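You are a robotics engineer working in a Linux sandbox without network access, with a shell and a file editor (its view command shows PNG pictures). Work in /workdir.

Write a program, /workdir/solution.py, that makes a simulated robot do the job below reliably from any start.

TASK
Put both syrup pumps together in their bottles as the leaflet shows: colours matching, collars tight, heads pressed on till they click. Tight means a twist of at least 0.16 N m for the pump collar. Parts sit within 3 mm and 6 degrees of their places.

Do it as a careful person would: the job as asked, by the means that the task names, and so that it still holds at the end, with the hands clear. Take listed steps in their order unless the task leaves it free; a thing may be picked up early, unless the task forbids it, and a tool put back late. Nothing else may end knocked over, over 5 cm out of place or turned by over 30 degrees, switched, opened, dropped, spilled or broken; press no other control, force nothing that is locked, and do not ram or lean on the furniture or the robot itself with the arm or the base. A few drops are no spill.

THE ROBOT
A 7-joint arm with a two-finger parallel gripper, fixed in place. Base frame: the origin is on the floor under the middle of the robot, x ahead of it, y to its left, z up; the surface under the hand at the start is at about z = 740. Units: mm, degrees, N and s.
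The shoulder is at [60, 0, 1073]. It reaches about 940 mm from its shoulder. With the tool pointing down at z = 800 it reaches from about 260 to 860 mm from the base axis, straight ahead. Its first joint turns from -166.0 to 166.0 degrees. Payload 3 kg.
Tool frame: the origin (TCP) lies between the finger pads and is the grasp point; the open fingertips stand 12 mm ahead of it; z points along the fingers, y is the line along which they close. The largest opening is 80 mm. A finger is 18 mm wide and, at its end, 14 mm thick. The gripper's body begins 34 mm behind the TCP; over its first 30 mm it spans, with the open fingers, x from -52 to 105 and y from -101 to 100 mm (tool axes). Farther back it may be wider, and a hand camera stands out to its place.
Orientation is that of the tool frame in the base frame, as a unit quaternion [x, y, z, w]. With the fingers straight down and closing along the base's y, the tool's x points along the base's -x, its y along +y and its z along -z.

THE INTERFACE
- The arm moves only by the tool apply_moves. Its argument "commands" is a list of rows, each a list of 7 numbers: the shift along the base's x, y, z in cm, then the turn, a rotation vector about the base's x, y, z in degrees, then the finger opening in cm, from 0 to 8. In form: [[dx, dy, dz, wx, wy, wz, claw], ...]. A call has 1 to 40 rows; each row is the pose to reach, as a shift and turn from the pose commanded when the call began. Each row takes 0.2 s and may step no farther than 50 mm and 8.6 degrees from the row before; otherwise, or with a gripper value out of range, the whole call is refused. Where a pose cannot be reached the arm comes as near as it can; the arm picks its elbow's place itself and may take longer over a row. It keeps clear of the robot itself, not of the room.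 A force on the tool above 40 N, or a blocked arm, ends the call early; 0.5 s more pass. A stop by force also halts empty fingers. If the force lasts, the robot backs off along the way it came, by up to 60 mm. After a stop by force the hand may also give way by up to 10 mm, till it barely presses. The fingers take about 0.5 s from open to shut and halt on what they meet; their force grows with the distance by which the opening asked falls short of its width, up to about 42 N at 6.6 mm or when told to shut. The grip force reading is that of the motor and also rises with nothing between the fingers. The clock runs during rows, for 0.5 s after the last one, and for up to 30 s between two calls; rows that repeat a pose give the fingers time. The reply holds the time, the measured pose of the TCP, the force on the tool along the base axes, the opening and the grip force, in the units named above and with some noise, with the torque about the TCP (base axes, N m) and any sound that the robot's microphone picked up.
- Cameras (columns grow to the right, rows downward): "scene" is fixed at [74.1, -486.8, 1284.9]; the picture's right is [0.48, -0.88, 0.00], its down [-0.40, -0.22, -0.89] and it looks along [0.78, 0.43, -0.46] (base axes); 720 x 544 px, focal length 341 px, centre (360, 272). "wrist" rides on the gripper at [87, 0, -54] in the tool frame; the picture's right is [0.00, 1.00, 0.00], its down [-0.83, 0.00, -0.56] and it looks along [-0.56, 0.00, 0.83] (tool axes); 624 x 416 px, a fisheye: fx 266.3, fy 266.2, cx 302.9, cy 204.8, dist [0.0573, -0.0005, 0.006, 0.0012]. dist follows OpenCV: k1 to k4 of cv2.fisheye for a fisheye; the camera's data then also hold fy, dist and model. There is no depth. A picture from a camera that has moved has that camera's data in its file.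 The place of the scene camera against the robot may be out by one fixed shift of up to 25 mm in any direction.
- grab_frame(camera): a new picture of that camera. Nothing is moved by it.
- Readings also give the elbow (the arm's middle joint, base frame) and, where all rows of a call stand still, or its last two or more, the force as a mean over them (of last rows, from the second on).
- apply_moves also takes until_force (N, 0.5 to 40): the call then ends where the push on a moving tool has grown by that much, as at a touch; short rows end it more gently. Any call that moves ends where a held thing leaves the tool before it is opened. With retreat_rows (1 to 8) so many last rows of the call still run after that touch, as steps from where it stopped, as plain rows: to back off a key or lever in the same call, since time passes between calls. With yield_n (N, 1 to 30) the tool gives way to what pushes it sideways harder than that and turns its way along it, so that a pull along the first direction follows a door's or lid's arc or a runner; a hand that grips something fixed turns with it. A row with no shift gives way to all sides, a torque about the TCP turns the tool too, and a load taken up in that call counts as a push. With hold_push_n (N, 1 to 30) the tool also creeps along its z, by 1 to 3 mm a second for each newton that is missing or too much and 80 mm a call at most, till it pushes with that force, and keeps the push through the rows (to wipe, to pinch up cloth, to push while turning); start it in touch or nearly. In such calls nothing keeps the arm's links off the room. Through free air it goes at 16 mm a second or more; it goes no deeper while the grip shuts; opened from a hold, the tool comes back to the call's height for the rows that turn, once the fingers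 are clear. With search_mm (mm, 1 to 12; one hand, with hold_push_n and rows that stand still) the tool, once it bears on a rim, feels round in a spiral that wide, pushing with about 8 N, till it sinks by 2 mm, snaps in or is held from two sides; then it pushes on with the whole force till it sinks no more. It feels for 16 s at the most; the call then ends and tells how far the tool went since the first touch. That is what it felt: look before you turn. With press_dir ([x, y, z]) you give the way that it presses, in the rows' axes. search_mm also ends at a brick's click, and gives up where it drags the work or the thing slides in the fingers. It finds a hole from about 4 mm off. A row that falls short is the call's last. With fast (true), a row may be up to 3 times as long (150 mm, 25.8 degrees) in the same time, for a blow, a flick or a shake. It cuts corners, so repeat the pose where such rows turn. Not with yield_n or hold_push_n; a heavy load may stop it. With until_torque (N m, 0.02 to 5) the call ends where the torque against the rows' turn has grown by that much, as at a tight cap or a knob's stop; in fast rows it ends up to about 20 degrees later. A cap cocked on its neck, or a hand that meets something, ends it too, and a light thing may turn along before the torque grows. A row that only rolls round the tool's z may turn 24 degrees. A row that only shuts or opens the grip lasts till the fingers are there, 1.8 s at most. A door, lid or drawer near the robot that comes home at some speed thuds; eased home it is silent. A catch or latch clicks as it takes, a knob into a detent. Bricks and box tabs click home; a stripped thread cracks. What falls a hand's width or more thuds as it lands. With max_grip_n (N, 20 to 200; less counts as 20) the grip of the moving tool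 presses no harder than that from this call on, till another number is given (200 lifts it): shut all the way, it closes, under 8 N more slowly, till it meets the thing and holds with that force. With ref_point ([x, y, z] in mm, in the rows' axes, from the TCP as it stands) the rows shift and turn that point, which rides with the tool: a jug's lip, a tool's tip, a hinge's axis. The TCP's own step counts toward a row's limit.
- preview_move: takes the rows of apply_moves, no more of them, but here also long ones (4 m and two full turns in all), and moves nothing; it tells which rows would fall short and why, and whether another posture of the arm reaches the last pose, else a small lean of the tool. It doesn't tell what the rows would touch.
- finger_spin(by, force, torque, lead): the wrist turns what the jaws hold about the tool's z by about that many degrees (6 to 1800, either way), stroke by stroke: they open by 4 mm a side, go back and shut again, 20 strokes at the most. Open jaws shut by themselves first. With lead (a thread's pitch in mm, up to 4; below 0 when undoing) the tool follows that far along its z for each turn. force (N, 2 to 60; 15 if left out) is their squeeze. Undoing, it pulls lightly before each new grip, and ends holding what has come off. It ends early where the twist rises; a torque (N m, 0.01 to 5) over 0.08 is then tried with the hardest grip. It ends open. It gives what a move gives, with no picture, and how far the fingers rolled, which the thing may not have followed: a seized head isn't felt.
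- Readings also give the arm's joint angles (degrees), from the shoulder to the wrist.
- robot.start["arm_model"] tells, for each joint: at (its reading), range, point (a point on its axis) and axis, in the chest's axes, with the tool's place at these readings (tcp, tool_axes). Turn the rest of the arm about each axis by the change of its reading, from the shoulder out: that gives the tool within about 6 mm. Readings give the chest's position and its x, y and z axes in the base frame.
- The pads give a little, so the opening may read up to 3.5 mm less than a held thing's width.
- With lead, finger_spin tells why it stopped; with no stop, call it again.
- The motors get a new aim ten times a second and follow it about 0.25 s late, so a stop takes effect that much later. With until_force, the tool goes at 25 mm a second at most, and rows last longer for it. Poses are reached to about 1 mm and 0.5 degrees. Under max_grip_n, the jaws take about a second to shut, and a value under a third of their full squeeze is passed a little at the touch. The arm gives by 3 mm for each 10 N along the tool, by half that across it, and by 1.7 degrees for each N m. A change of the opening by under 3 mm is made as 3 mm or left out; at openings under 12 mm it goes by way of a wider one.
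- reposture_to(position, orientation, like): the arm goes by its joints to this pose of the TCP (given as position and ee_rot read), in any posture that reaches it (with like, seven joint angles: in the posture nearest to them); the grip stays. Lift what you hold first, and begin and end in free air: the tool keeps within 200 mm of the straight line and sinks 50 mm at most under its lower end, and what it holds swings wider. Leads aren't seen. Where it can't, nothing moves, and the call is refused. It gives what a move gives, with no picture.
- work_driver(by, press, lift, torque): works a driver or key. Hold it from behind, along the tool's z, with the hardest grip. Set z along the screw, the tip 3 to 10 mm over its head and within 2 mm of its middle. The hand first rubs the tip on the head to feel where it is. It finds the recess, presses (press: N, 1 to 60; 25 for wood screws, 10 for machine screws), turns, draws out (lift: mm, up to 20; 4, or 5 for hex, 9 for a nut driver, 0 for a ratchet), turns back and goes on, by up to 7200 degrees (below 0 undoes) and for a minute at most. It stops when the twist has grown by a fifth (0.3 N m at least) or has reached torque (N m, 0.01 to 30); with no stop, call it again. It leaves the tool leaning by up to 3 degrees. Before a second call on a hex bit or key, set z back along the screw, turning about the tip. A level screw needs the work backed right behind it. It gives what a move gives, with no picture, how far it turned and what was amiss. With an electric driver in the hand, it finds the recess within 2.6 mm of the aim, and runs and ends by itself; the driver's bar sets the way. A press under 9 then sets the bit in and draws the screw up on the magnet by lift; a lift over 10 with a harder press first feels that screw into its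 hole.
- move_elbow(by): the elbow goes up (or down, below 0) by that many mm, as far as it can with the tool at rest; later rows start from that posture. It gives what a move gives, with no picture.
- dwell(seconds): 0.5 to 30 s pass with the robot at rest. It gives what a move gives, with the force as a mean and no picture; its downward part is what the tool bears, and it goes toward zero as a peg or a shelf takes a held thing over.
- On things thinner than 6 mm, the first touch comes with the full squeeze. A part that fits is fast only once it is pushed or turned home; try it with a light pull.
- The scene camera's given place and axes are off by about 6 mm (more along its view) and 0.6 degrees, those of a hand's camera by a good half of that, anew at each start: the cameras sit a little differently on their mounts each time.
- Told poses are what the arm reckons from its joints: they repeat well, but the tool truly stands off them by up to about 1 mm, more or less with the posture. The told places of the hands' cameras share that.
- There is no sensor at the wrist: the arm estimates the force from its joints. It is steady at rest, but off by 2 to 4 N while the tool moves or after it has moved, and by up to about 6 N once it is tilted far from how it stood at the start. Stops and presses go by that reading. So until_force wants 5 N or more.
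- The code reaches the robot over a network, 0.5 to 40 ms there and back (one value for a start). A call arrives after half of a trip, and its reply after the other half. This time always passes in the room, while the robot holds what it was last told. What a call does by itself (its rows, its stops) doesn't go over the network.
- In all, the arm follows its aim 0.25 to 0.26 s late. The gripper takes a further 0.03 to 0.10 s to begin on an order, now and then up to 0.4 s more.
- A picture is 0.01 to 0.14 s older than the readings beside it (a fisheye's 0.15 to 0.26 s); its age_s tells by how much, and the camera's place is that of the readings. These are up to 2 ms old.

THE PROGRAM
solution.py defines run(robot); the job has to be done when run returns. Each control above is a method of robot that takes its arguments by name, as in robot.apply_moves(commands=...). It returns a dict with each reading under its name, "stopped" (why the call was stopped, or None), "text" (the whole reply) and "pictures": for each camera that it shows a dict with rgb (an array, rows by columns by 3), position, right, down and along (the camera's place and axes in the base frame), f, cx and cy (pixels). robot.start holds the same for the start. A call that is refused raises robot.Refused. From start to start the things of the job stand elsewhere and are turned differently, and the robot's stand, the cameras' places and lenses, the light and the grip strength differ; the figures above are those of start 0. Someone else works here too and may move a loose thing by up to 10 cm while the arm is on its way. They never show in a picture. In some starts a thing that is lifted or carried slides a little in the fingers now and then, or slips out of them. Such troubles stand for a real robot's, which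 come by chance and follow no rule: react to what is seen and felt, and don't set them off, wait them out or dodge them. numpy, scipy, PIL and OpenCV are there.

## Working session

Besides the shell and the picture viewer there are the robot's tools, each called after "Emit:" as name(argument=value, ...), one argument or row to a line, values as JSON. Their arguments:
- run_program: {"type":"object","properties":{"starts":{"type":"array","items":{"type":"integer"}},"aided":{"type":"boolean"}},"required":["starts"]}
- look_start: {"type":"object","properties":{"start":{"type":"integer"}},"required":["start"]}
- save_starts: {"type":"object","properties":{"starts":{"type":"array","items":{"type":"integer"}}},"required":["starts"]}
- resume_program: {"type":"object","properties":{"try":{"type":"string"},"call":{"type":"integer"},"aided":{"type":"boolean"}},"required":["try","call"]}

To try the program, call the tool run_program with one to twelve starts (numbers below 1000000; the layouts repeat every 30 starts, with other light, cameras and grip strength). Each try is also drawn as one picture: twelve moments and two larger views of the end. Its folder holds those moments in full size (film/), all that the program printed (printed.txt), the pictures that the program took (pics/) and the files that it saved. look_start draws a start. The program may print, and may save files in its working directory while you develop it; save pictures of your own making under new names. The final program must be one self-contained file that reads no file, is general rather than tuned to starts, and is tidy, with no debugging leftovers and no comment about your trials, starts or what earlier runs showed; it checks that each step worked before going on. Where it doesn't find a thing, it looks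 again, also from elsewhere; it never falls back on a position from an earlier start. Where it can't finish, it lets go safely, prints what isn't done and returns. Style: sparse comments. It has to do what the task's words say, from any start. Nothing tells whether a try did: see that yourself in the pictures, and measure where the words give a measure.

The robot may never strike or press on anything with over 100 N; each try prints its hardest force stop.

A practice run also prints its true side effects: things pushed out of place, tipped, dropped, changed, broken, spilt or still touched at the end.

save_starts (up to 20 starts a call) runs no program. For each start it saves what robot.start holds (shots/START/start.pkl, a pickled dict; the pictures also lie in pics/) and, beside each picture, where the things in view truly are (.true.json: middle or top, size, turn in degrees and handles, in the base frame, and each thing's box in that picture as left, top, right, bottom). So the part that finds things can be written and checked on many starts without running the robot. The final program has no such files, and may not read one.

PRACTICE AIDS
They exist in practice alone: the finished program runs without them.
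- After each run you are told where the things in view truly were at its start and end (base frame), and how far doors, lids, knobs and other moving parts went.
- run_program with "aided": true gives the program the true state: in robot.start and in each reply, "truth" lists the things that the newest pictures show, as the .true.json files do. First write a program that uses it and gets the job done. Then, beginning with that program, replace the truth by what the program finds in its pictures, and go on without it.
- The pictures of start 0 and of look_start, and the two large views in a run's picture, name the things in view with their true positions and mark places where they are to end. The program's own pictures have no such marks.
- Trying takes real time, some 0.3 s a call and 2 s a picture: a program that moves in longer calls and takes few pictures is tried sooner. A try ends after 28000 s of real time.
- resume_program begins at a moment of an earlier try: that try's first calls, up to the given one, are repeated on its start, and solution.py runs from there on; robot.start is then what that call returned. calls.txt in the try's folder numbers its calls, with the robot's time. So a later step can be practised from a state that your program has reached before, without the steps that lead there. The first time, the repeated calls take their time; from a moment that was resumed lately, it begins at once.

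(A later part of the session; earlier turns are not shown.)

```bash
cd /workdir; ls dev; wc -l solution.py dev/[a-fz]_*.py; cat dev/mk.sh; grep -n "truth" solution.py | head -30
```

```text
a_base.py
b_things.py
c_arm.py
col1.py
d_view.py
d_wfind.py
e1.py
e2.py
e3.py
e_plan.py
ed.py
f_job.py
ft.py
g1.py
g10.py
g11.py
g2.py
g3.py
g3b.py
g4.py
g5.py
g6.py
g7.py
g8.py
g9.py
hand.py
inject.py
inject2.py
lay.py
lay2.py
lay3.py
lg.sh
lib0.py
m1.py
m2.py
m3.py
meas.py
meas1.py
meas2.py
meas3.py
mk.sh
mkroom.py
off.py
par.pkl
par3.pkl
sh.py
sh2.py
show.py
t1.py
t2.py
t3.py
t4.py
t5.py
t6.py
t7.py
t8.py
t9.py
t_kin.py
t_plan.py
x.sh
y.sh
z_log.py
  1958 solution.py
    90 dev/a_base.py
   157 dev/b_things.py
   330 dev/c_arm.py
   214 dev/d_view.py
   289 dev/d_wfind.py
   293 dev/e_plan.py
   551 dev/f_job.py
    34 dev/z_log.py
  3916 total
#!/bin/bash
cd /workdir; cat dev/a_base.py dev/b_things.py dev/c_arm.py dev/d_view.py dev/d_wfind.py dev/e_plan.py dev/f_job.py dev/z_log.py $1 > solution.py; python -c "import solution" && rm -rf __pycache__; wc -l solution.py
1552:            log("found", part, part.middle, part.axis * 10, "%.2f" % mark, truth_of(part))
1616:        log("  before grasp", seen.middle - part.middle, turn_of(seen.rot @ part.rot.T), "%.2f %.2f" % (share, shown), truth_of(seen))
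1688:        log("  in hand", (seen.pos - part.pos) @ view.rot, turn_of(seen.rot @ part.rot.T) @ axes, "%.2f" % share, truth_of(seen), 'nominal', truth_of(part))
1698:            log("  SLID?", (seen.pos - part.pos) @ view.rot, turn_of(seen.rot @ part.rot.T) @ axes, "%.2f" % share, truth_of(seen))
1817:            log("  inspect spring", ["%.3f" % clutter(view, stack[1]) for view in views], truth_of(home))
1826:        log("  inspect", home, seen.pos - home.pos, turn_of(seen.rot @ home.rot.T), "%.2f" % share, truth_of(seen))
1932:    if reply.get('truth') is not None: TRUTH[:] = reply['truth']
1933:    VIEWS.append(dict(pic=view.lens, pos=view.pos, rot=view.rot, width=view.width, truth=list(TRUTH))); log('  view', len(VIEWS) - 1, 'real %.0f' % (time.time() - T0))
1934:def truth_of(p):
```

```bash
cd /workdir; cat dev/f_job.py
```

```text
# ---------------------------------------------------------------- job

STEPS = list(itertools.product(("barrel", "spring", "plunger", "collar", "head"), ("red", "green")))
TWIST = 0.25
SURE, LIKELY = 1.4, 1.22
WANTED = [("head", "red"), ("head", "green"), ("collar", None), ("barrel", None), ("plunger", "red"),
          ("plunger", "green"), ("spring", None)]


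class Scout:
    """Looks about and keeps the room up to date."""

    def __init__(self, arm):
        self.arm, self.room, self.shoulder = arm, arm.room, arm.kin.shoulder * [1, 1, 0]
        self.mount, self.gains = np.zeros(6), np.ones(3)
        self.calibrated = self.untouched = False

    def look(self):
        arm = self.arm
        time.sleep(0.15)
        reply = arm.robot.grab_frame(camera="wrist")
        view = View(reply["pictures"]["wrist"], arm.pos, arm.rot, arm.width, self.mount, self.gains)
        log_view(view, reply)
        return view

    def look_from(self, pos, rot, cost):
        """A list with the picture from the best of some tool poses, empty if none of them can be reached."""
        arm = self.arm
        cost = cost + posture_cost(self.room, pos, rot, arm.q)
        for i in np.argsort(cost)[:min(120, np.isfinite(cost).sum())]:
            pose = pos[i][None], rot[i][None], max(arm.width, arm.opening)
            if self.room.hand_gap(*pose, held=arm.held) > 15 and self.room.height(*pose, arm.held) > 35:
                try:
                    arm.travel(pos[i], rot[i])
                except Unreachable:
                    continue
                return [self.look()]
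        return []

    def look_down(self, radius, azimuth):
        """A picture from high over the table."""
        pull, sink = grid([0, 40, 80], [0, 30])
        rot = np.tile(about_z(azimuth) @ about_y(15) @ DOWN, (len(pull), 1, 1))
        eye = self.shoulder + (radius + np.sign(400 - radius) * pull)[:, None] * level(azimuth)
        eye[:, 2] = 1225 - radius / 10 - sink
        return self.look_from(eye - rot @ CAMERA, rot, (pull + sink) / 20)

    def look_round(self, centre, heights):
        """Pictures to all sides from over a place."""
        out, views = (np.array([*centre[:2], 0]) - self.shoulder), []
        swings = np.array([-95.0, -10, 75, 160])
        for swing, height in zip(swings if self.arm.q[6] > -35 else swings[::-1], heights):
            pull, rise = grid([0, 50, 100, 160, 230], [0, 40, 80, 130])
            pos = self.shoulder + out - pull[:, None] * unit(out) + (height + rise)[:, None] * UP
            rot = np.tile(about_z(heading(out) + swing) @ DOWN, (len(pos), 1, 1))
            views += self.look_from(pos, rot, (pull + rise) / 30)
        return views

    def look_at(self, part, earlier=()):
        """A close picture of a part, from another side than the earlier ones."""
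        azimuth, dip, aside, distance = grid(np.arange(0, 360, 20.0), (45.0, 55, 65, 75), (0, -12), (140, 180))
        sight = level(azimuth) * np.cos(np.radians(dip))[:, None] - np.sin(np.radians(dip))[:, None] * UP
        eyes = part.middle - (distance + 25 * (part.kind == "barrel"))[:, None] * sight
        rot = about_z(azimuth) @ about_y(dip + aside - 56) @ DOWN
        cost = 6 * hidden_share(part, eyes, self.room.besides(part)) + np.abs(dip - 50) / 15 - aside / 30 + distance / 30
        for view in earlier:
            cost += 3 * np.cos(np.radians(azimuth - heading(part.middle - view.eye))) ** 2
        return self.look_from(eyes - rot @ CAMERA, rot, cost)

    def look_over(self, radius, azimuths):
        side = 1 if self.arm.q[0] > np.mean(azimuths) else -1
        return [view for azimuth in sorted(azimuths)[::-side] for view in self.look_down(radius, azimuth)]

    def overview(self):
        """Finds the stand, the tray, the board and the leaflet."""
        room, views, bottles = self.room, [], None
        for radius, azimuths in ((250, (-35, 0, 35)), (480, (-60, -20, 20, 60))):
            views += self.look_over(radius, azimuths)
            if not self.calibrated and views:
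                pixels = np.concatenate([view.rgb[view.clear()] for view in views]) + 5.0
                self.gains[:] = np.median(pixels[:, 1:2] / pixels, 0)
            bottles = views and find_stand(views, self.shoulder + [450, 0, 0], 750)
            if bottles:
                break
        else:
            raise Lost("the bottles are not to be seen")
        centre = stand_pose(bottles)[0]
        for offsets in ((-30, 0, 30), (-55, -15, 15, 55)):
            steep = self.look_over(540, heading(centre - self.shoulder[:2]) + np.array(offsets))
            views += steep
            bottles = (steep and find_stand(steep, centre, 200)) or bottles
            if not self.calibrated:
                bottles = calibrate(views, bottles)
            tray, board = find_slab(views, "blue", TRAY, centre), find_slab(views, "wood", BOARD, centre)
            board = board and fit_board(nearest_views(views, board.at(0, 0, BOARD), 3), board)
            leaflet = board and find_leaflet(views, board, centre)
            if tray and leaflet:
                room.tray, room.leaflet = tray, leaflet
                room.set_board(board)
                room.set_stand(bottles)
                room.set_stand(fit_stand(steep, fit_stand(views, room.stand, 8), 4))
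                return views
        raise Lost("the tray, the board or the leaflet is not to be seen")

    def survey(self):
        room, first = self.room, not self.calibrated
        room.loose = []
        for _ in range(2):
            views = self.overview()
            near = self.look_round(room.plate.centre, top_of(room.stand) + np.array([54, 94, 54, 94]))
            both = near + nearest_views(views, room.bottles[0].pos, 3)
            stand = calibrate(both, room.bottles) if first else fit_stand(near, fit_stand(both, room.stand, 7), 3)
            log("mount", self.mount * 10, support(stand, near))
            if len(near) > 2 and support(stand, near)[0] > (0.5 if first else 0.35):
                break
        else:
            raise Lost("the bottles do not show clearly")
        room.set_stand(stand)
        self.calibrated = self.untouched = True
        for view in views:
            view.maps.clear()
        views = views[-3:] + near + self.look_round(room.board.centre, [900] * 4)
        room.set_board(fit_board(views[-4:], room.board, (0,)) or room.board)
        self.take_stock(views)
        log_room(self)

    def follow_stand(self, views, unsure):
        """Keeps up with the stand, which may have slid under a push or a twist."""
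        before = [t for t in self.room.stand if t is not unsure]
        after = fit_stand(views, fit_stand(views, before, 9, [unsure]), 3, [unsure])
        share, shift = support(after, views, [unsure])[0], max(norm(a.pos - b.pos) for a, b in zip(after, before))
        log("  follow", after[0].pos - before[0].pos, after[1].pos - before[1].pos, "%.2f" % share)
        if share < 0.33:
            raise Moved("the bottles are no longer where they were")
        if shift > 1.5:
            self.room.set_stand(after)

    def check_board(self, view):
        """The board is light, and a part that was taken off it may have nudged it."""
        near = [holder for holder in self.room.holders if norm(holder.middle - view.pos) < 200]
        share, shown = support(near, [view], self.room.besides(*near))
        if shown * len(near) > 0.7 and share < 0.4 and not self.untouched:
            raise Moved("the board is no longer where it was")

    def missing(self, kind, colour):
        return (1 if colour else 2) - sum(t.kind == kind and t.colour == colour for t in self.room.things)

    def expected(self, kind, colour):
        slab = self.room.tray if kind in SQUAT else self.room.board
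        return self.room.last_seen.get((kind, colour), slab.centre)

    def take_stock(self, views, wanted=WANTED, centre=None, half=320):
        """Looks in the pictures for the parts that are missing."""
        for kind, colour in wanted:
            middle, tried = self.expected(kind, colour) if centre is None else centre, []
            while self.missing(kind, colour) > 0:
                if not self.find(Hunt(self.room, views, kind, colour), middle, half, tried):
                    break

    def find(self, hunt, centre, half, tried):
        """Notes one more part if it can; what is doubtful gets a closer look."""
        doubtful = []
        for place in hunt.places(centre, half)[:6]:
            if all(norm(p - place) > 20 for p in tried):
                mark, part = hunt.judge(place)
                if mark > SURE and (part.kind not in SQUAT or part.axis[2] > 0.99):
                    return self.note(mark, part)
                if mark > 0.6:
                    doubtful.append((mark, place, part))
        for _, place, part in sorted(doubtful, key=lambda f: -f[0]):
            if len(tried) < 3 and all(norm(p - place) > 20 for p in tried):
                tried.append(place)
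                if self.note(*self.study(part, hunt.views)):
                    return True
        return False

    def note(self, mark, part):
        if mark > LIKELY:
            log("found", part, part.middle, part.axis * 10, "%.2f" % mark, truth_of(part))
            self.room.loose.append(part)
        return mark > LIKELY

    def study(self, part, earlier=()):
        """A mark for the part and its pose, from two close pictures and the nearest earlier one."""
        self.room.loose.append(part)
        try:
            views = self.look_at(part)
            views += self.look_at(part, views)
        finally:
            self.room.loose.remove(part)
        views += nearest_views(earlier, part.middle, 1)
        return Hunt(self.room, views, part.kind, part.colour).judge(part.at(SPOTS[part.kind][1]))

    def parts(self, kind, colour):
        """The loose parts of a kind; one that is missing is looked for near and far."""
        room = self.room
        around = [self.expected(kind, colour), None, room.board.centre, room.tray.centre, room.plate.centre]
        around += [room.board.at(x, y, 0.0) for x in (-160, 160) for y in (-160, 160)]
        for centre in around:
            if centre is None:
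                self.survey()
            if centre is None and self.missing(kind, colour) > 0:
                views = self.look_over(480, heading(room.plate.centre - self.shoulder) + np.array([-55, -20, 20, 55]))
                self.take_stock(views, [(kind, colour)], half=700)
            elif self.missing(kind, colour) > 0:
                self.take_stock(self.look_round(centre, [910] * 4), [(kind, colour)], centre)
            found = [t for t in room.loose if t.kind == kind and t.colour == colour]
            if found:
                return found
        raise Lost(f"the {Thing(kind, UP, None, colour)} is not to be found")


class Job:
    def __init__(self, robot):
        self.room = Room(robot.start)
        self.robot, self.arm = robot, Arm(robot, self.room)
        self.scout = Scout(self.arm)
        self.source, self.fast, self.done = None, False, set()

    def choose(self, kind, colour):
        """The best grasp on a part for this bottle; what lies badly or in the way is first laid elsewhere."""
        for _ in range(6):
            parts = self.scout.parts(kind, colour if kind in ("plunger", "head") else None)
            grasp, end = next_move(self.room, parts, self.room.stacks[colour][0], self.arm.q)
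            if end is None:
                return grasp
            log("  MOVE", grasp.part, grasp.part.axis * 10, grasp.pos, grasp.width, grasp.span, "cost", grasp.cost, end.pos)
            self.take(grasp)
            self.lift()
            self.lay_down(end)
        raise Lost(f"the {kind} cannot be laid ready")

    def take(self, grasp):
        """Closes the fingers on a part, after a last look at it."""
        arm, room, part = self.arm, self.room, grasp.part
        arm.opening = grasp.opening
        arm.travel(grasp.pos - RUN_IN * grasp.rot[:, 2], grasp.rot)
        view, others = self.scout.look(), room.besides(part)
        self.scout.check_board(view)
        spin = 4 * (part.kind == "head" or abs(part.axis[2]) < 0.7)
        seen = adjust(part, [view], (2.5, 2.5, 0.3), (0.3, 0.3, spin), others, reaches=(5, 3, 2, 1.5, 1))
        share, shown = support([seen], [view], others)
        log("  before grasp", seen.middle - part.middle, turn_of(seen.rot @ part.rot.T), "%.2f %.2f" % (share, shown), truth_of(seen))
        if shown > 0.25 and share < 0.3:
            room.forget(part)
            raise Moved(f"the {part} is no longer where it was")
        if norm(seen.middle - part.middle) > 4:
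            room.forget(part)
            if share > 0.55:
                room.loose.append(seen)
            raise Trouble(f"the {part} has shifted")
        swing, height = about_z(turn_of(seen.rot @ part.rot.T)[2]), (grasp.pos - part.pos) @ part.axis
        pos, rot = grasp.pos + (seen.at(height) - part.at(height)) * [1, 1, 0], swing @ grasp.rot
        room.forget(part)
        self.scout.untouched = False
        arm.line(pos - 32 * rot[:, 2], rot)
        if arm.line(pos, rot, step=3, until_force=9) and norm(arm.pos - pos) > 2.5:
            room.failed.append(grasp)
            raise Moved(f"the fingers met something beside the {part}")
        held = gripped(seen, arm.pos, arm.rot)
        arm.fingers(0)
        log("  held", held.pos, held.axis * 10, arm.width)
        if not grasp.width - 2 < arm.width + 1.2 < grasp.span + 2:
            room.failed.append(grasp)
            raise Trouble(f"the fingers missed the {part}")
        arm.held, arm.grip = held, arm.width
        self.source = Grasp(held.carried(pos, rot), pos, rot, grasp.opening)

    def lift(self):
        """Takes the part up and, from far out, in over the middle of the table."""
        arm = self.arm
        if arm.shift(70 * UP, step=25):
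            arm.rows([arm.aim] * 2)
            raise Trouble(f"the {arm.held} did not come up freely")
        pos, rot = arm.aim
        out = (pos - arm.kin.shoulder) * [1, 1, 0]
        pos = pos - unit(out) * (norm(out) - 670)
        q, spare = arm.kin.solve(pos[None], rot[None])
        if norm(out) > 700 and spare[0] > 3 and self.room.gap(q, arm.width, arm.held)[0] > 20:
            with contextlib.suppress(Unreachable):
                arm.travel(pos, rot)

    def let_go(self, opening):
        arm = self.arm
        if arm.reply["stopped"] and arm.force[2] > 4:
            arm.shift(0.6 * UP)
        arm.held = None
        arm.fingers(opening)
        arm.shift(-RUN_IN * arm.rot[:, 2], step=20)

    def lay_down(self, end):
        """Puts the part in the fingers on the table and looks how it has come to rest."""
        arm = self.arm
        arm.travel(end.pos + 45 * UP, end.rot)
        arm.line(end.pos + 14 * UP, step=5, until_force=8)
        arm.line(end.pos, step=2, until_force=7)
        self.let_go(end.opening)
        self.room.forget(end.part)
        self.scout.note(*self.scout.study(end.part))

    def see_held(self, view, doubt):
        """Measures how the part sits in the fingers; it may have slid."""
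        part = self.arm.held.carried(view.pos, view.rot)
        spring, spin = part.kind == "spring", 0.3 + 4 * (part.kind == "head")
        across = unit(np.cross(view.rot[:, 1], part.axis))
        axes = np.column_stack([across, np.cross(part.axis, across), part.axis])

        def measure(guess, slack):
            seen = adjust(guess, [view], (slack, slack / 5, slack), (slack / 2, slack, spin), axes=axes, pivot=view.pos,
                          reaches=(5, 3, 2, 1.5, 1))
            share = support([seen], [view])[0] + (coils(view, seen) / 2 if spring else 0)
            return share - (angle_between(seen.axis, part.axis) + norm(seen.middle - part.middle)) / 100, seen

        share, seen = measure(part, 1.0)
        log("  in hand", (seen.pos - part.pos) @ view.rot, turn_of(seen.rot @ part.rot.T) @ axes, "%.2f" % share, truth_of(seen), 'nominal', truth_of(part))
        log_held(part)
        if doubt or (not spring and (share < 0.7 or norm(seen.middle - part.middle) > 1.5)):
            share += 0.05
            for roll in (0, -7, 7, -14, 14):
                for x, z, lean in itertools.product((0, -6, 6), (0, 6, 12, -6), (0, -10, 10)):
                    guess = part.carried(view.rot @ [x, 0, z], turn(axes @ [roll, lean, 0]), view.pos)
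                    share, seen = max((share, seen), measure(guess, 4.0), key=lambda f: f[0])
                if share > 0.55:
                    break
            log("  SLID?", (seen.pos - part.pos) @ view.rot, turn_of(seen.rot @ part.rot.T) @ axes, "%.2f" % share, truth_of(seen))
            if share < 0.33 and not spring:
                raise Trouble(f"it does not show how the {part} sits in the fingers")
        self.arm.held = in_tool(seen, view.pos, view.rot)
        return seen

    def see_stack(self, view, colour, held):
        """Measures where the bottle stands, close up."""
        room, stack = self.room, self.room.stacks[colour]
        shown = [t for t in stack if t.kind in ("bottle", "barrel", "collar")]
        others = [t for t in room.besides(*shown) if t.kind != "spring"] + [held]
        seen = fit([view], lambda x: [t.carried([*x, 0], np.eye(3)) for t in shown], (1.5, 1.5), others, (4, 2.5, 1.5, 1))
        share, visible = support(seen, [view], others)
        log("  stack", seen[0].pos - stack[0].pos, "%.2f %.2f" % (share, visible))
        if visible > 0.15 and share < 0.3:
            raise Moved("the bottles are no longer where they were")
        return seen[0].pos if visible > 0.15 else stack[0].pos

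    def tool_for(self, spot, height, bottle):
        """The tool pose that holds the part upright over a spot, a head with its spout the right way."""
        held, rot = self.arm.held, self.arm.aim[1]
        rot = turn(np.degrees(np.cross(rot @ held.axis, UP))) @ rot
        if held.kind == "head":
            rot = about_z(heading(bottle.rot[:, 0]) - heading(rot @ held.rot[:, 0])) @ rot
        return np.array([*spot[:2], height]) - rot @ held.pos, rot

    def held_height(self):
        return (self.arm.pos + self.arm.rot @ self.arm.held.pos)[2]

    def lower(self, spot, bottle):
        """Lowers the part into its place by feel; tells whether it went in."""
        arm, (home, catch, _, low) = self.arm, PLACES[self.arm.held.kind]
        heights = np.arange(home - (7.0 if arm.held.kind == "plunger" else 1.0), low)
        pos, rot = self.tool_for(spot, 0, bottle)
        gaps = self.room.hand_gap(pos + np.outer(heights, UP), np.tile(rot, (len(heights), 1, 1)), wide_open(arm.held))
        deepest = min(low - 2, heights[gaps < 2.5].max(initial=heights[0] - 1) + 1)
        arm.line(pos + self.held_height() * UP, rot)
        for height, step in ((925 if arm.held.kind == "barrel" else catch + 5, 5), (deepest, 2)):
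            if height < self.held_height() and arm.line(pos + height * UP, rot, step=step, until_force=7):
                break
        log("  lowered to", self.held_height(), arm.force, arm.width)
        if self.held_height() >= low:
            stopped = arm.rows([arm.aim] * 5, hold_push_n=8, search_mm=5, press_dir=[0, 0, -1])
            log("  SEARCH", self.held_height(), arm.pos - pos, arm.reply["stopped"])
            return bool(stopped) and self.held_height() < low
        return True

    def insert(self, colour):
        """Brings the part in the fingers to where it may be let go, screwed or pressed."""
        arm, bottle, (home, _, high, _) = self.arm, self.room.stacks[colour][0], PLACES[self.arm.held.kind]
        rots, costs = placings(self.room, arm.held, bottle, arm.q)
        if not np.isfinite(costs.min()):
            raise Trouble(f"the {arm.held} cannot be brought over the bottle")
        rot = rots[costs.argmin()]
        arm.travel(np.array([*bottle.pos[:2], high]) - rot @ arm.held.pos, rot)
        for attempt in range(3):
            view = self.scout.look()
            spot = self.see_stack(view, colour, self.see_held(view, attempt > 0))
            if self.held_height() < high - 4:
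                arm.shift((high - self.held_height()) * UP)
            inside = self.lower(spot, bottle)
            hollow = arm.held.kind == "plunger" and self.held_height() < home - 5
            if inside and not hollow:
                return
            arm.shift((high - self.held_height()) * UP, step=10)
            if hollow:
                self.done.remove((self.room.stacks[colour].pop().kind, colour))
                raise Trouble("there is no spring under the plunger")
        raise Moved(f"the {arm.held} does not go in")

    def spin(self, by, **options):
        arm = self.arm
        stopped = arm.read(self.robot.finger_spin(by=by, force=20, lead=3 * float(np.sign(by)), **options))
        arm.opening = arm.width
        log("  spin", stopped, arm.pos, arm.width, arm.reply["clock"])
        return "torque asked" in (stopped or "")

    def press(self):
        """Presses a head on till it clicks or will go no farther."""
        arm, home = self.arm, False
        for _ in range(10):
            arm.rows([(arm.aim[0] - 1.5 * k * UP, arm.aim[1]) for k in (1, 2, 2)], pressing=True)
            home = "snap" in arm.reply["text"] or "click" in arm.reply["text"] or arm.force[2] > 32
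            if home or arm.reply["stopped"]:
                break
        log("  pressed", self.held_height(), arm.force, home)
        arm.rows([(arm.pos + 0.3 * UP, arm.aim[1])] * 2)
        return home

    def seat(self):
        """Screws or presses the part in the fingers if it needs that; tells whether it is fast."""
        part = self.arm.held
        if part.kind == "collar":
            square = angle_between(self.arm.rot[:, 2], -UP) < 2.5 and norm(part.pos[:2]) < 2.5
            return square and any(self.spin(360, torque=TWIST) for _ in range(5))
        return part.kind != "head" or self.press()

    def bring(self, kind, colour):
        """Takes a part to its bottle and seats it."""
        arm, room = self.arm, self.room
        self.take(self.choose(kind, colour))
        bottle = room.stacks[colour][0]
        home = Thing(kind, [*bottle.pos[:2], PLACES[kind][0]], bottle.rot, arm.held.colour)
        self.fast = False
        self.lift()
        try:
            self.insert(colour)
            self.fast = self.seat()
        except Dropped:
            if norm((arm.pos - bottle.pos)[:2]) > 60:
                raise
        room.stacks[colour].append(home)
        self.let_go(wide_open(home))

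    def inspect(self, views, colour):
        """Where the newest part sits on its bottle, if it is to be seen there; a spring has to be out of sight."""
        stack = self.room.stacks[colour]
        home, others = stack[-1], [t for t in self.room.besides(stack[-1]) if t.kind != "spring"]
        if home.kind == "spring":
            log("  inspect spring", ["%.3f" % clutter(view, stack[1]) for view in views], truth_of(home))
            return home if np.mean([clutter(view, stack[1]) for view in views]) < 0.125 else None
        turns = {"plunger": (1, 1, 0), "head": (1, 1, 6)}.get(home.kind, (0.5, 0.5, 0))
        guesses = [home.moved(home.at(rise)) for rise in (0, 6, 12, 19, 26, 34, 42)]
        share, seen = likeliest(guesses, views, (0.7, 0.7, 3), turns, others, pivot=home.pos)
        if share < 0.5 and home.kind == "head":
            guesses = [home.carried(rise * UP, turn(tilt * level(a)), home.at(12))
                       for tilt, rise in ((18, 10), (36, 14)) for a in range(0, 360, 45)]
            share, seen = max((share, seen), likeliest(guesses, views, (4, 4, 4), (10, 10, 8), others), key=lambda f: f[0])
        log("  inspect", home, seen.pos - home.pos, turn_of(seen.rot @ home.rot.T), "%.2f" % share, truth_of(seen))
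        return seen if share > 0.4 else None

    def confirm(self, kind, colour):
        """Looks whether the part sits right, and mends it if it does not."""
        scout, stack = self.scout, self.room.stacks[colour]
        views = scout.look_round(stack[0].pos, [top_of(stack) + 65] * (3 if self.fast else 4))
        scout.follow_stand(views, stack[-1])
        stack, seen = self.room.stacks[colour], self.inspect(views, colour)
        home = stack.pop()
        if seen and kind == "spring" and not self.fast:
            scout.take_stock(views, [(kind, None)], home.pos)
            seen = seen if scout.missing(kind, None) else None
        if seen is None:
            self.room.forget(home)
            raise Trouble(f"the {home} is not on its bottle")
        if angle_between(seen.axis, UP) > 10:
            self.room.loose.append(seen)
            raise Trouble(f"the {home} lies aslant on its bottle")
        proud = (seen.pos - home.pos)[2] > (4 if kind == "plunger" else 2.2)
        askew = kind == "head" and abs(turn_of(seen.rot @ home.rot.T)[2]) > 4
        try:
            if proud or askew or (kind in SQUAT and not self.fast):
                log("  MEND")
                self.mend(seen, stack[0])
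            else:
                self.done.add((kind, colour))
        finally:
            stack.append(home)

    def mend(self, part, bottle):
        """Takes a part that does not sit right once more and seats it again."""
        grasp = best_grasp(self.room, part, bottle, self.arm.q)
        if grasp is None:
            raise Lost(f"the {part} cannot be set right")
        self.room.loose.append(part)
        try:
            self.take(grasp)
            jammed, self.fast = self.fast, False
            if part.kind != "collar":
                self.lower(bottle.pos, bottle)
            elif jammed:
                self.spin(-500)
            self.fast = self.seat()
        finally:
            self.room.loose = [t for t in self.room.loose if norm(t.pos - part.pos) > 20]
            self.let_go(wide_open(part))

    def recover(self):
        """Frees the hand: a part that it still holds goes back to where it came from."""
        arm = self.arm
        with contextlib.suppress(Dropped):
            if arm.held is not None:
                self.lay_down(self.source)
                return
        arm.fingers(min(80, max(arm.width, arm.opening) + 8))
        arm.shift(-RUN_IN * arm.rot[:, 2] if self.room.gap(arm.q[None], arm.opening)[0] < 15 else 5 * UP, step=15)

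    def left(self):
        return [step for step in STEPS if step not in self.done]

    def work(self):
        self.arm.line([*self.arm.pos[:2], max(self.arm.pos[2], 1130)])
        tries, surveyed, troubled = [], False, False
        while self.left():
            step = kind, colour = self.left()[0]
            log("##", *step, self.arm.reply["clock"], "call", CALLS[0])
            tries.append(step)
            if tries.count(step) > 9:
                raise Lost(f"the {kind} will not sit right")
            try:
                if troubled:
                    self.recover()
                if not surveyed:
                    self.scout.survey()
                surveyed, troubled = True, False
                if self.room.stacks[colour][-1].kind != kind:
                    self.bring(kind, colour)
                self.confirm(kind, colour)
            except Lost:
                raise
            except Trouble as trouble:
                log("TROUBLE", trouble)
                surveyed, troubled = surveyed and not isinstance(trouble, Moved), True


def run(robot):
    job = Job(robot)
    try:
        job.work()
    except (Trouble, robot.Refused) as trouble:
        left = ", ".join(f"{kind} ({colour} bottle)" for kind, colour in job.left())
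        print(f"Stopped because {trouble}. Not done: {left}.")
        with contextlib.suppress(Trouble, robot.Refused):
            job.recover()
    with contextlib.suppress(Trouble, robot.Refused):
        job.arm.shift(50 * UP)
```

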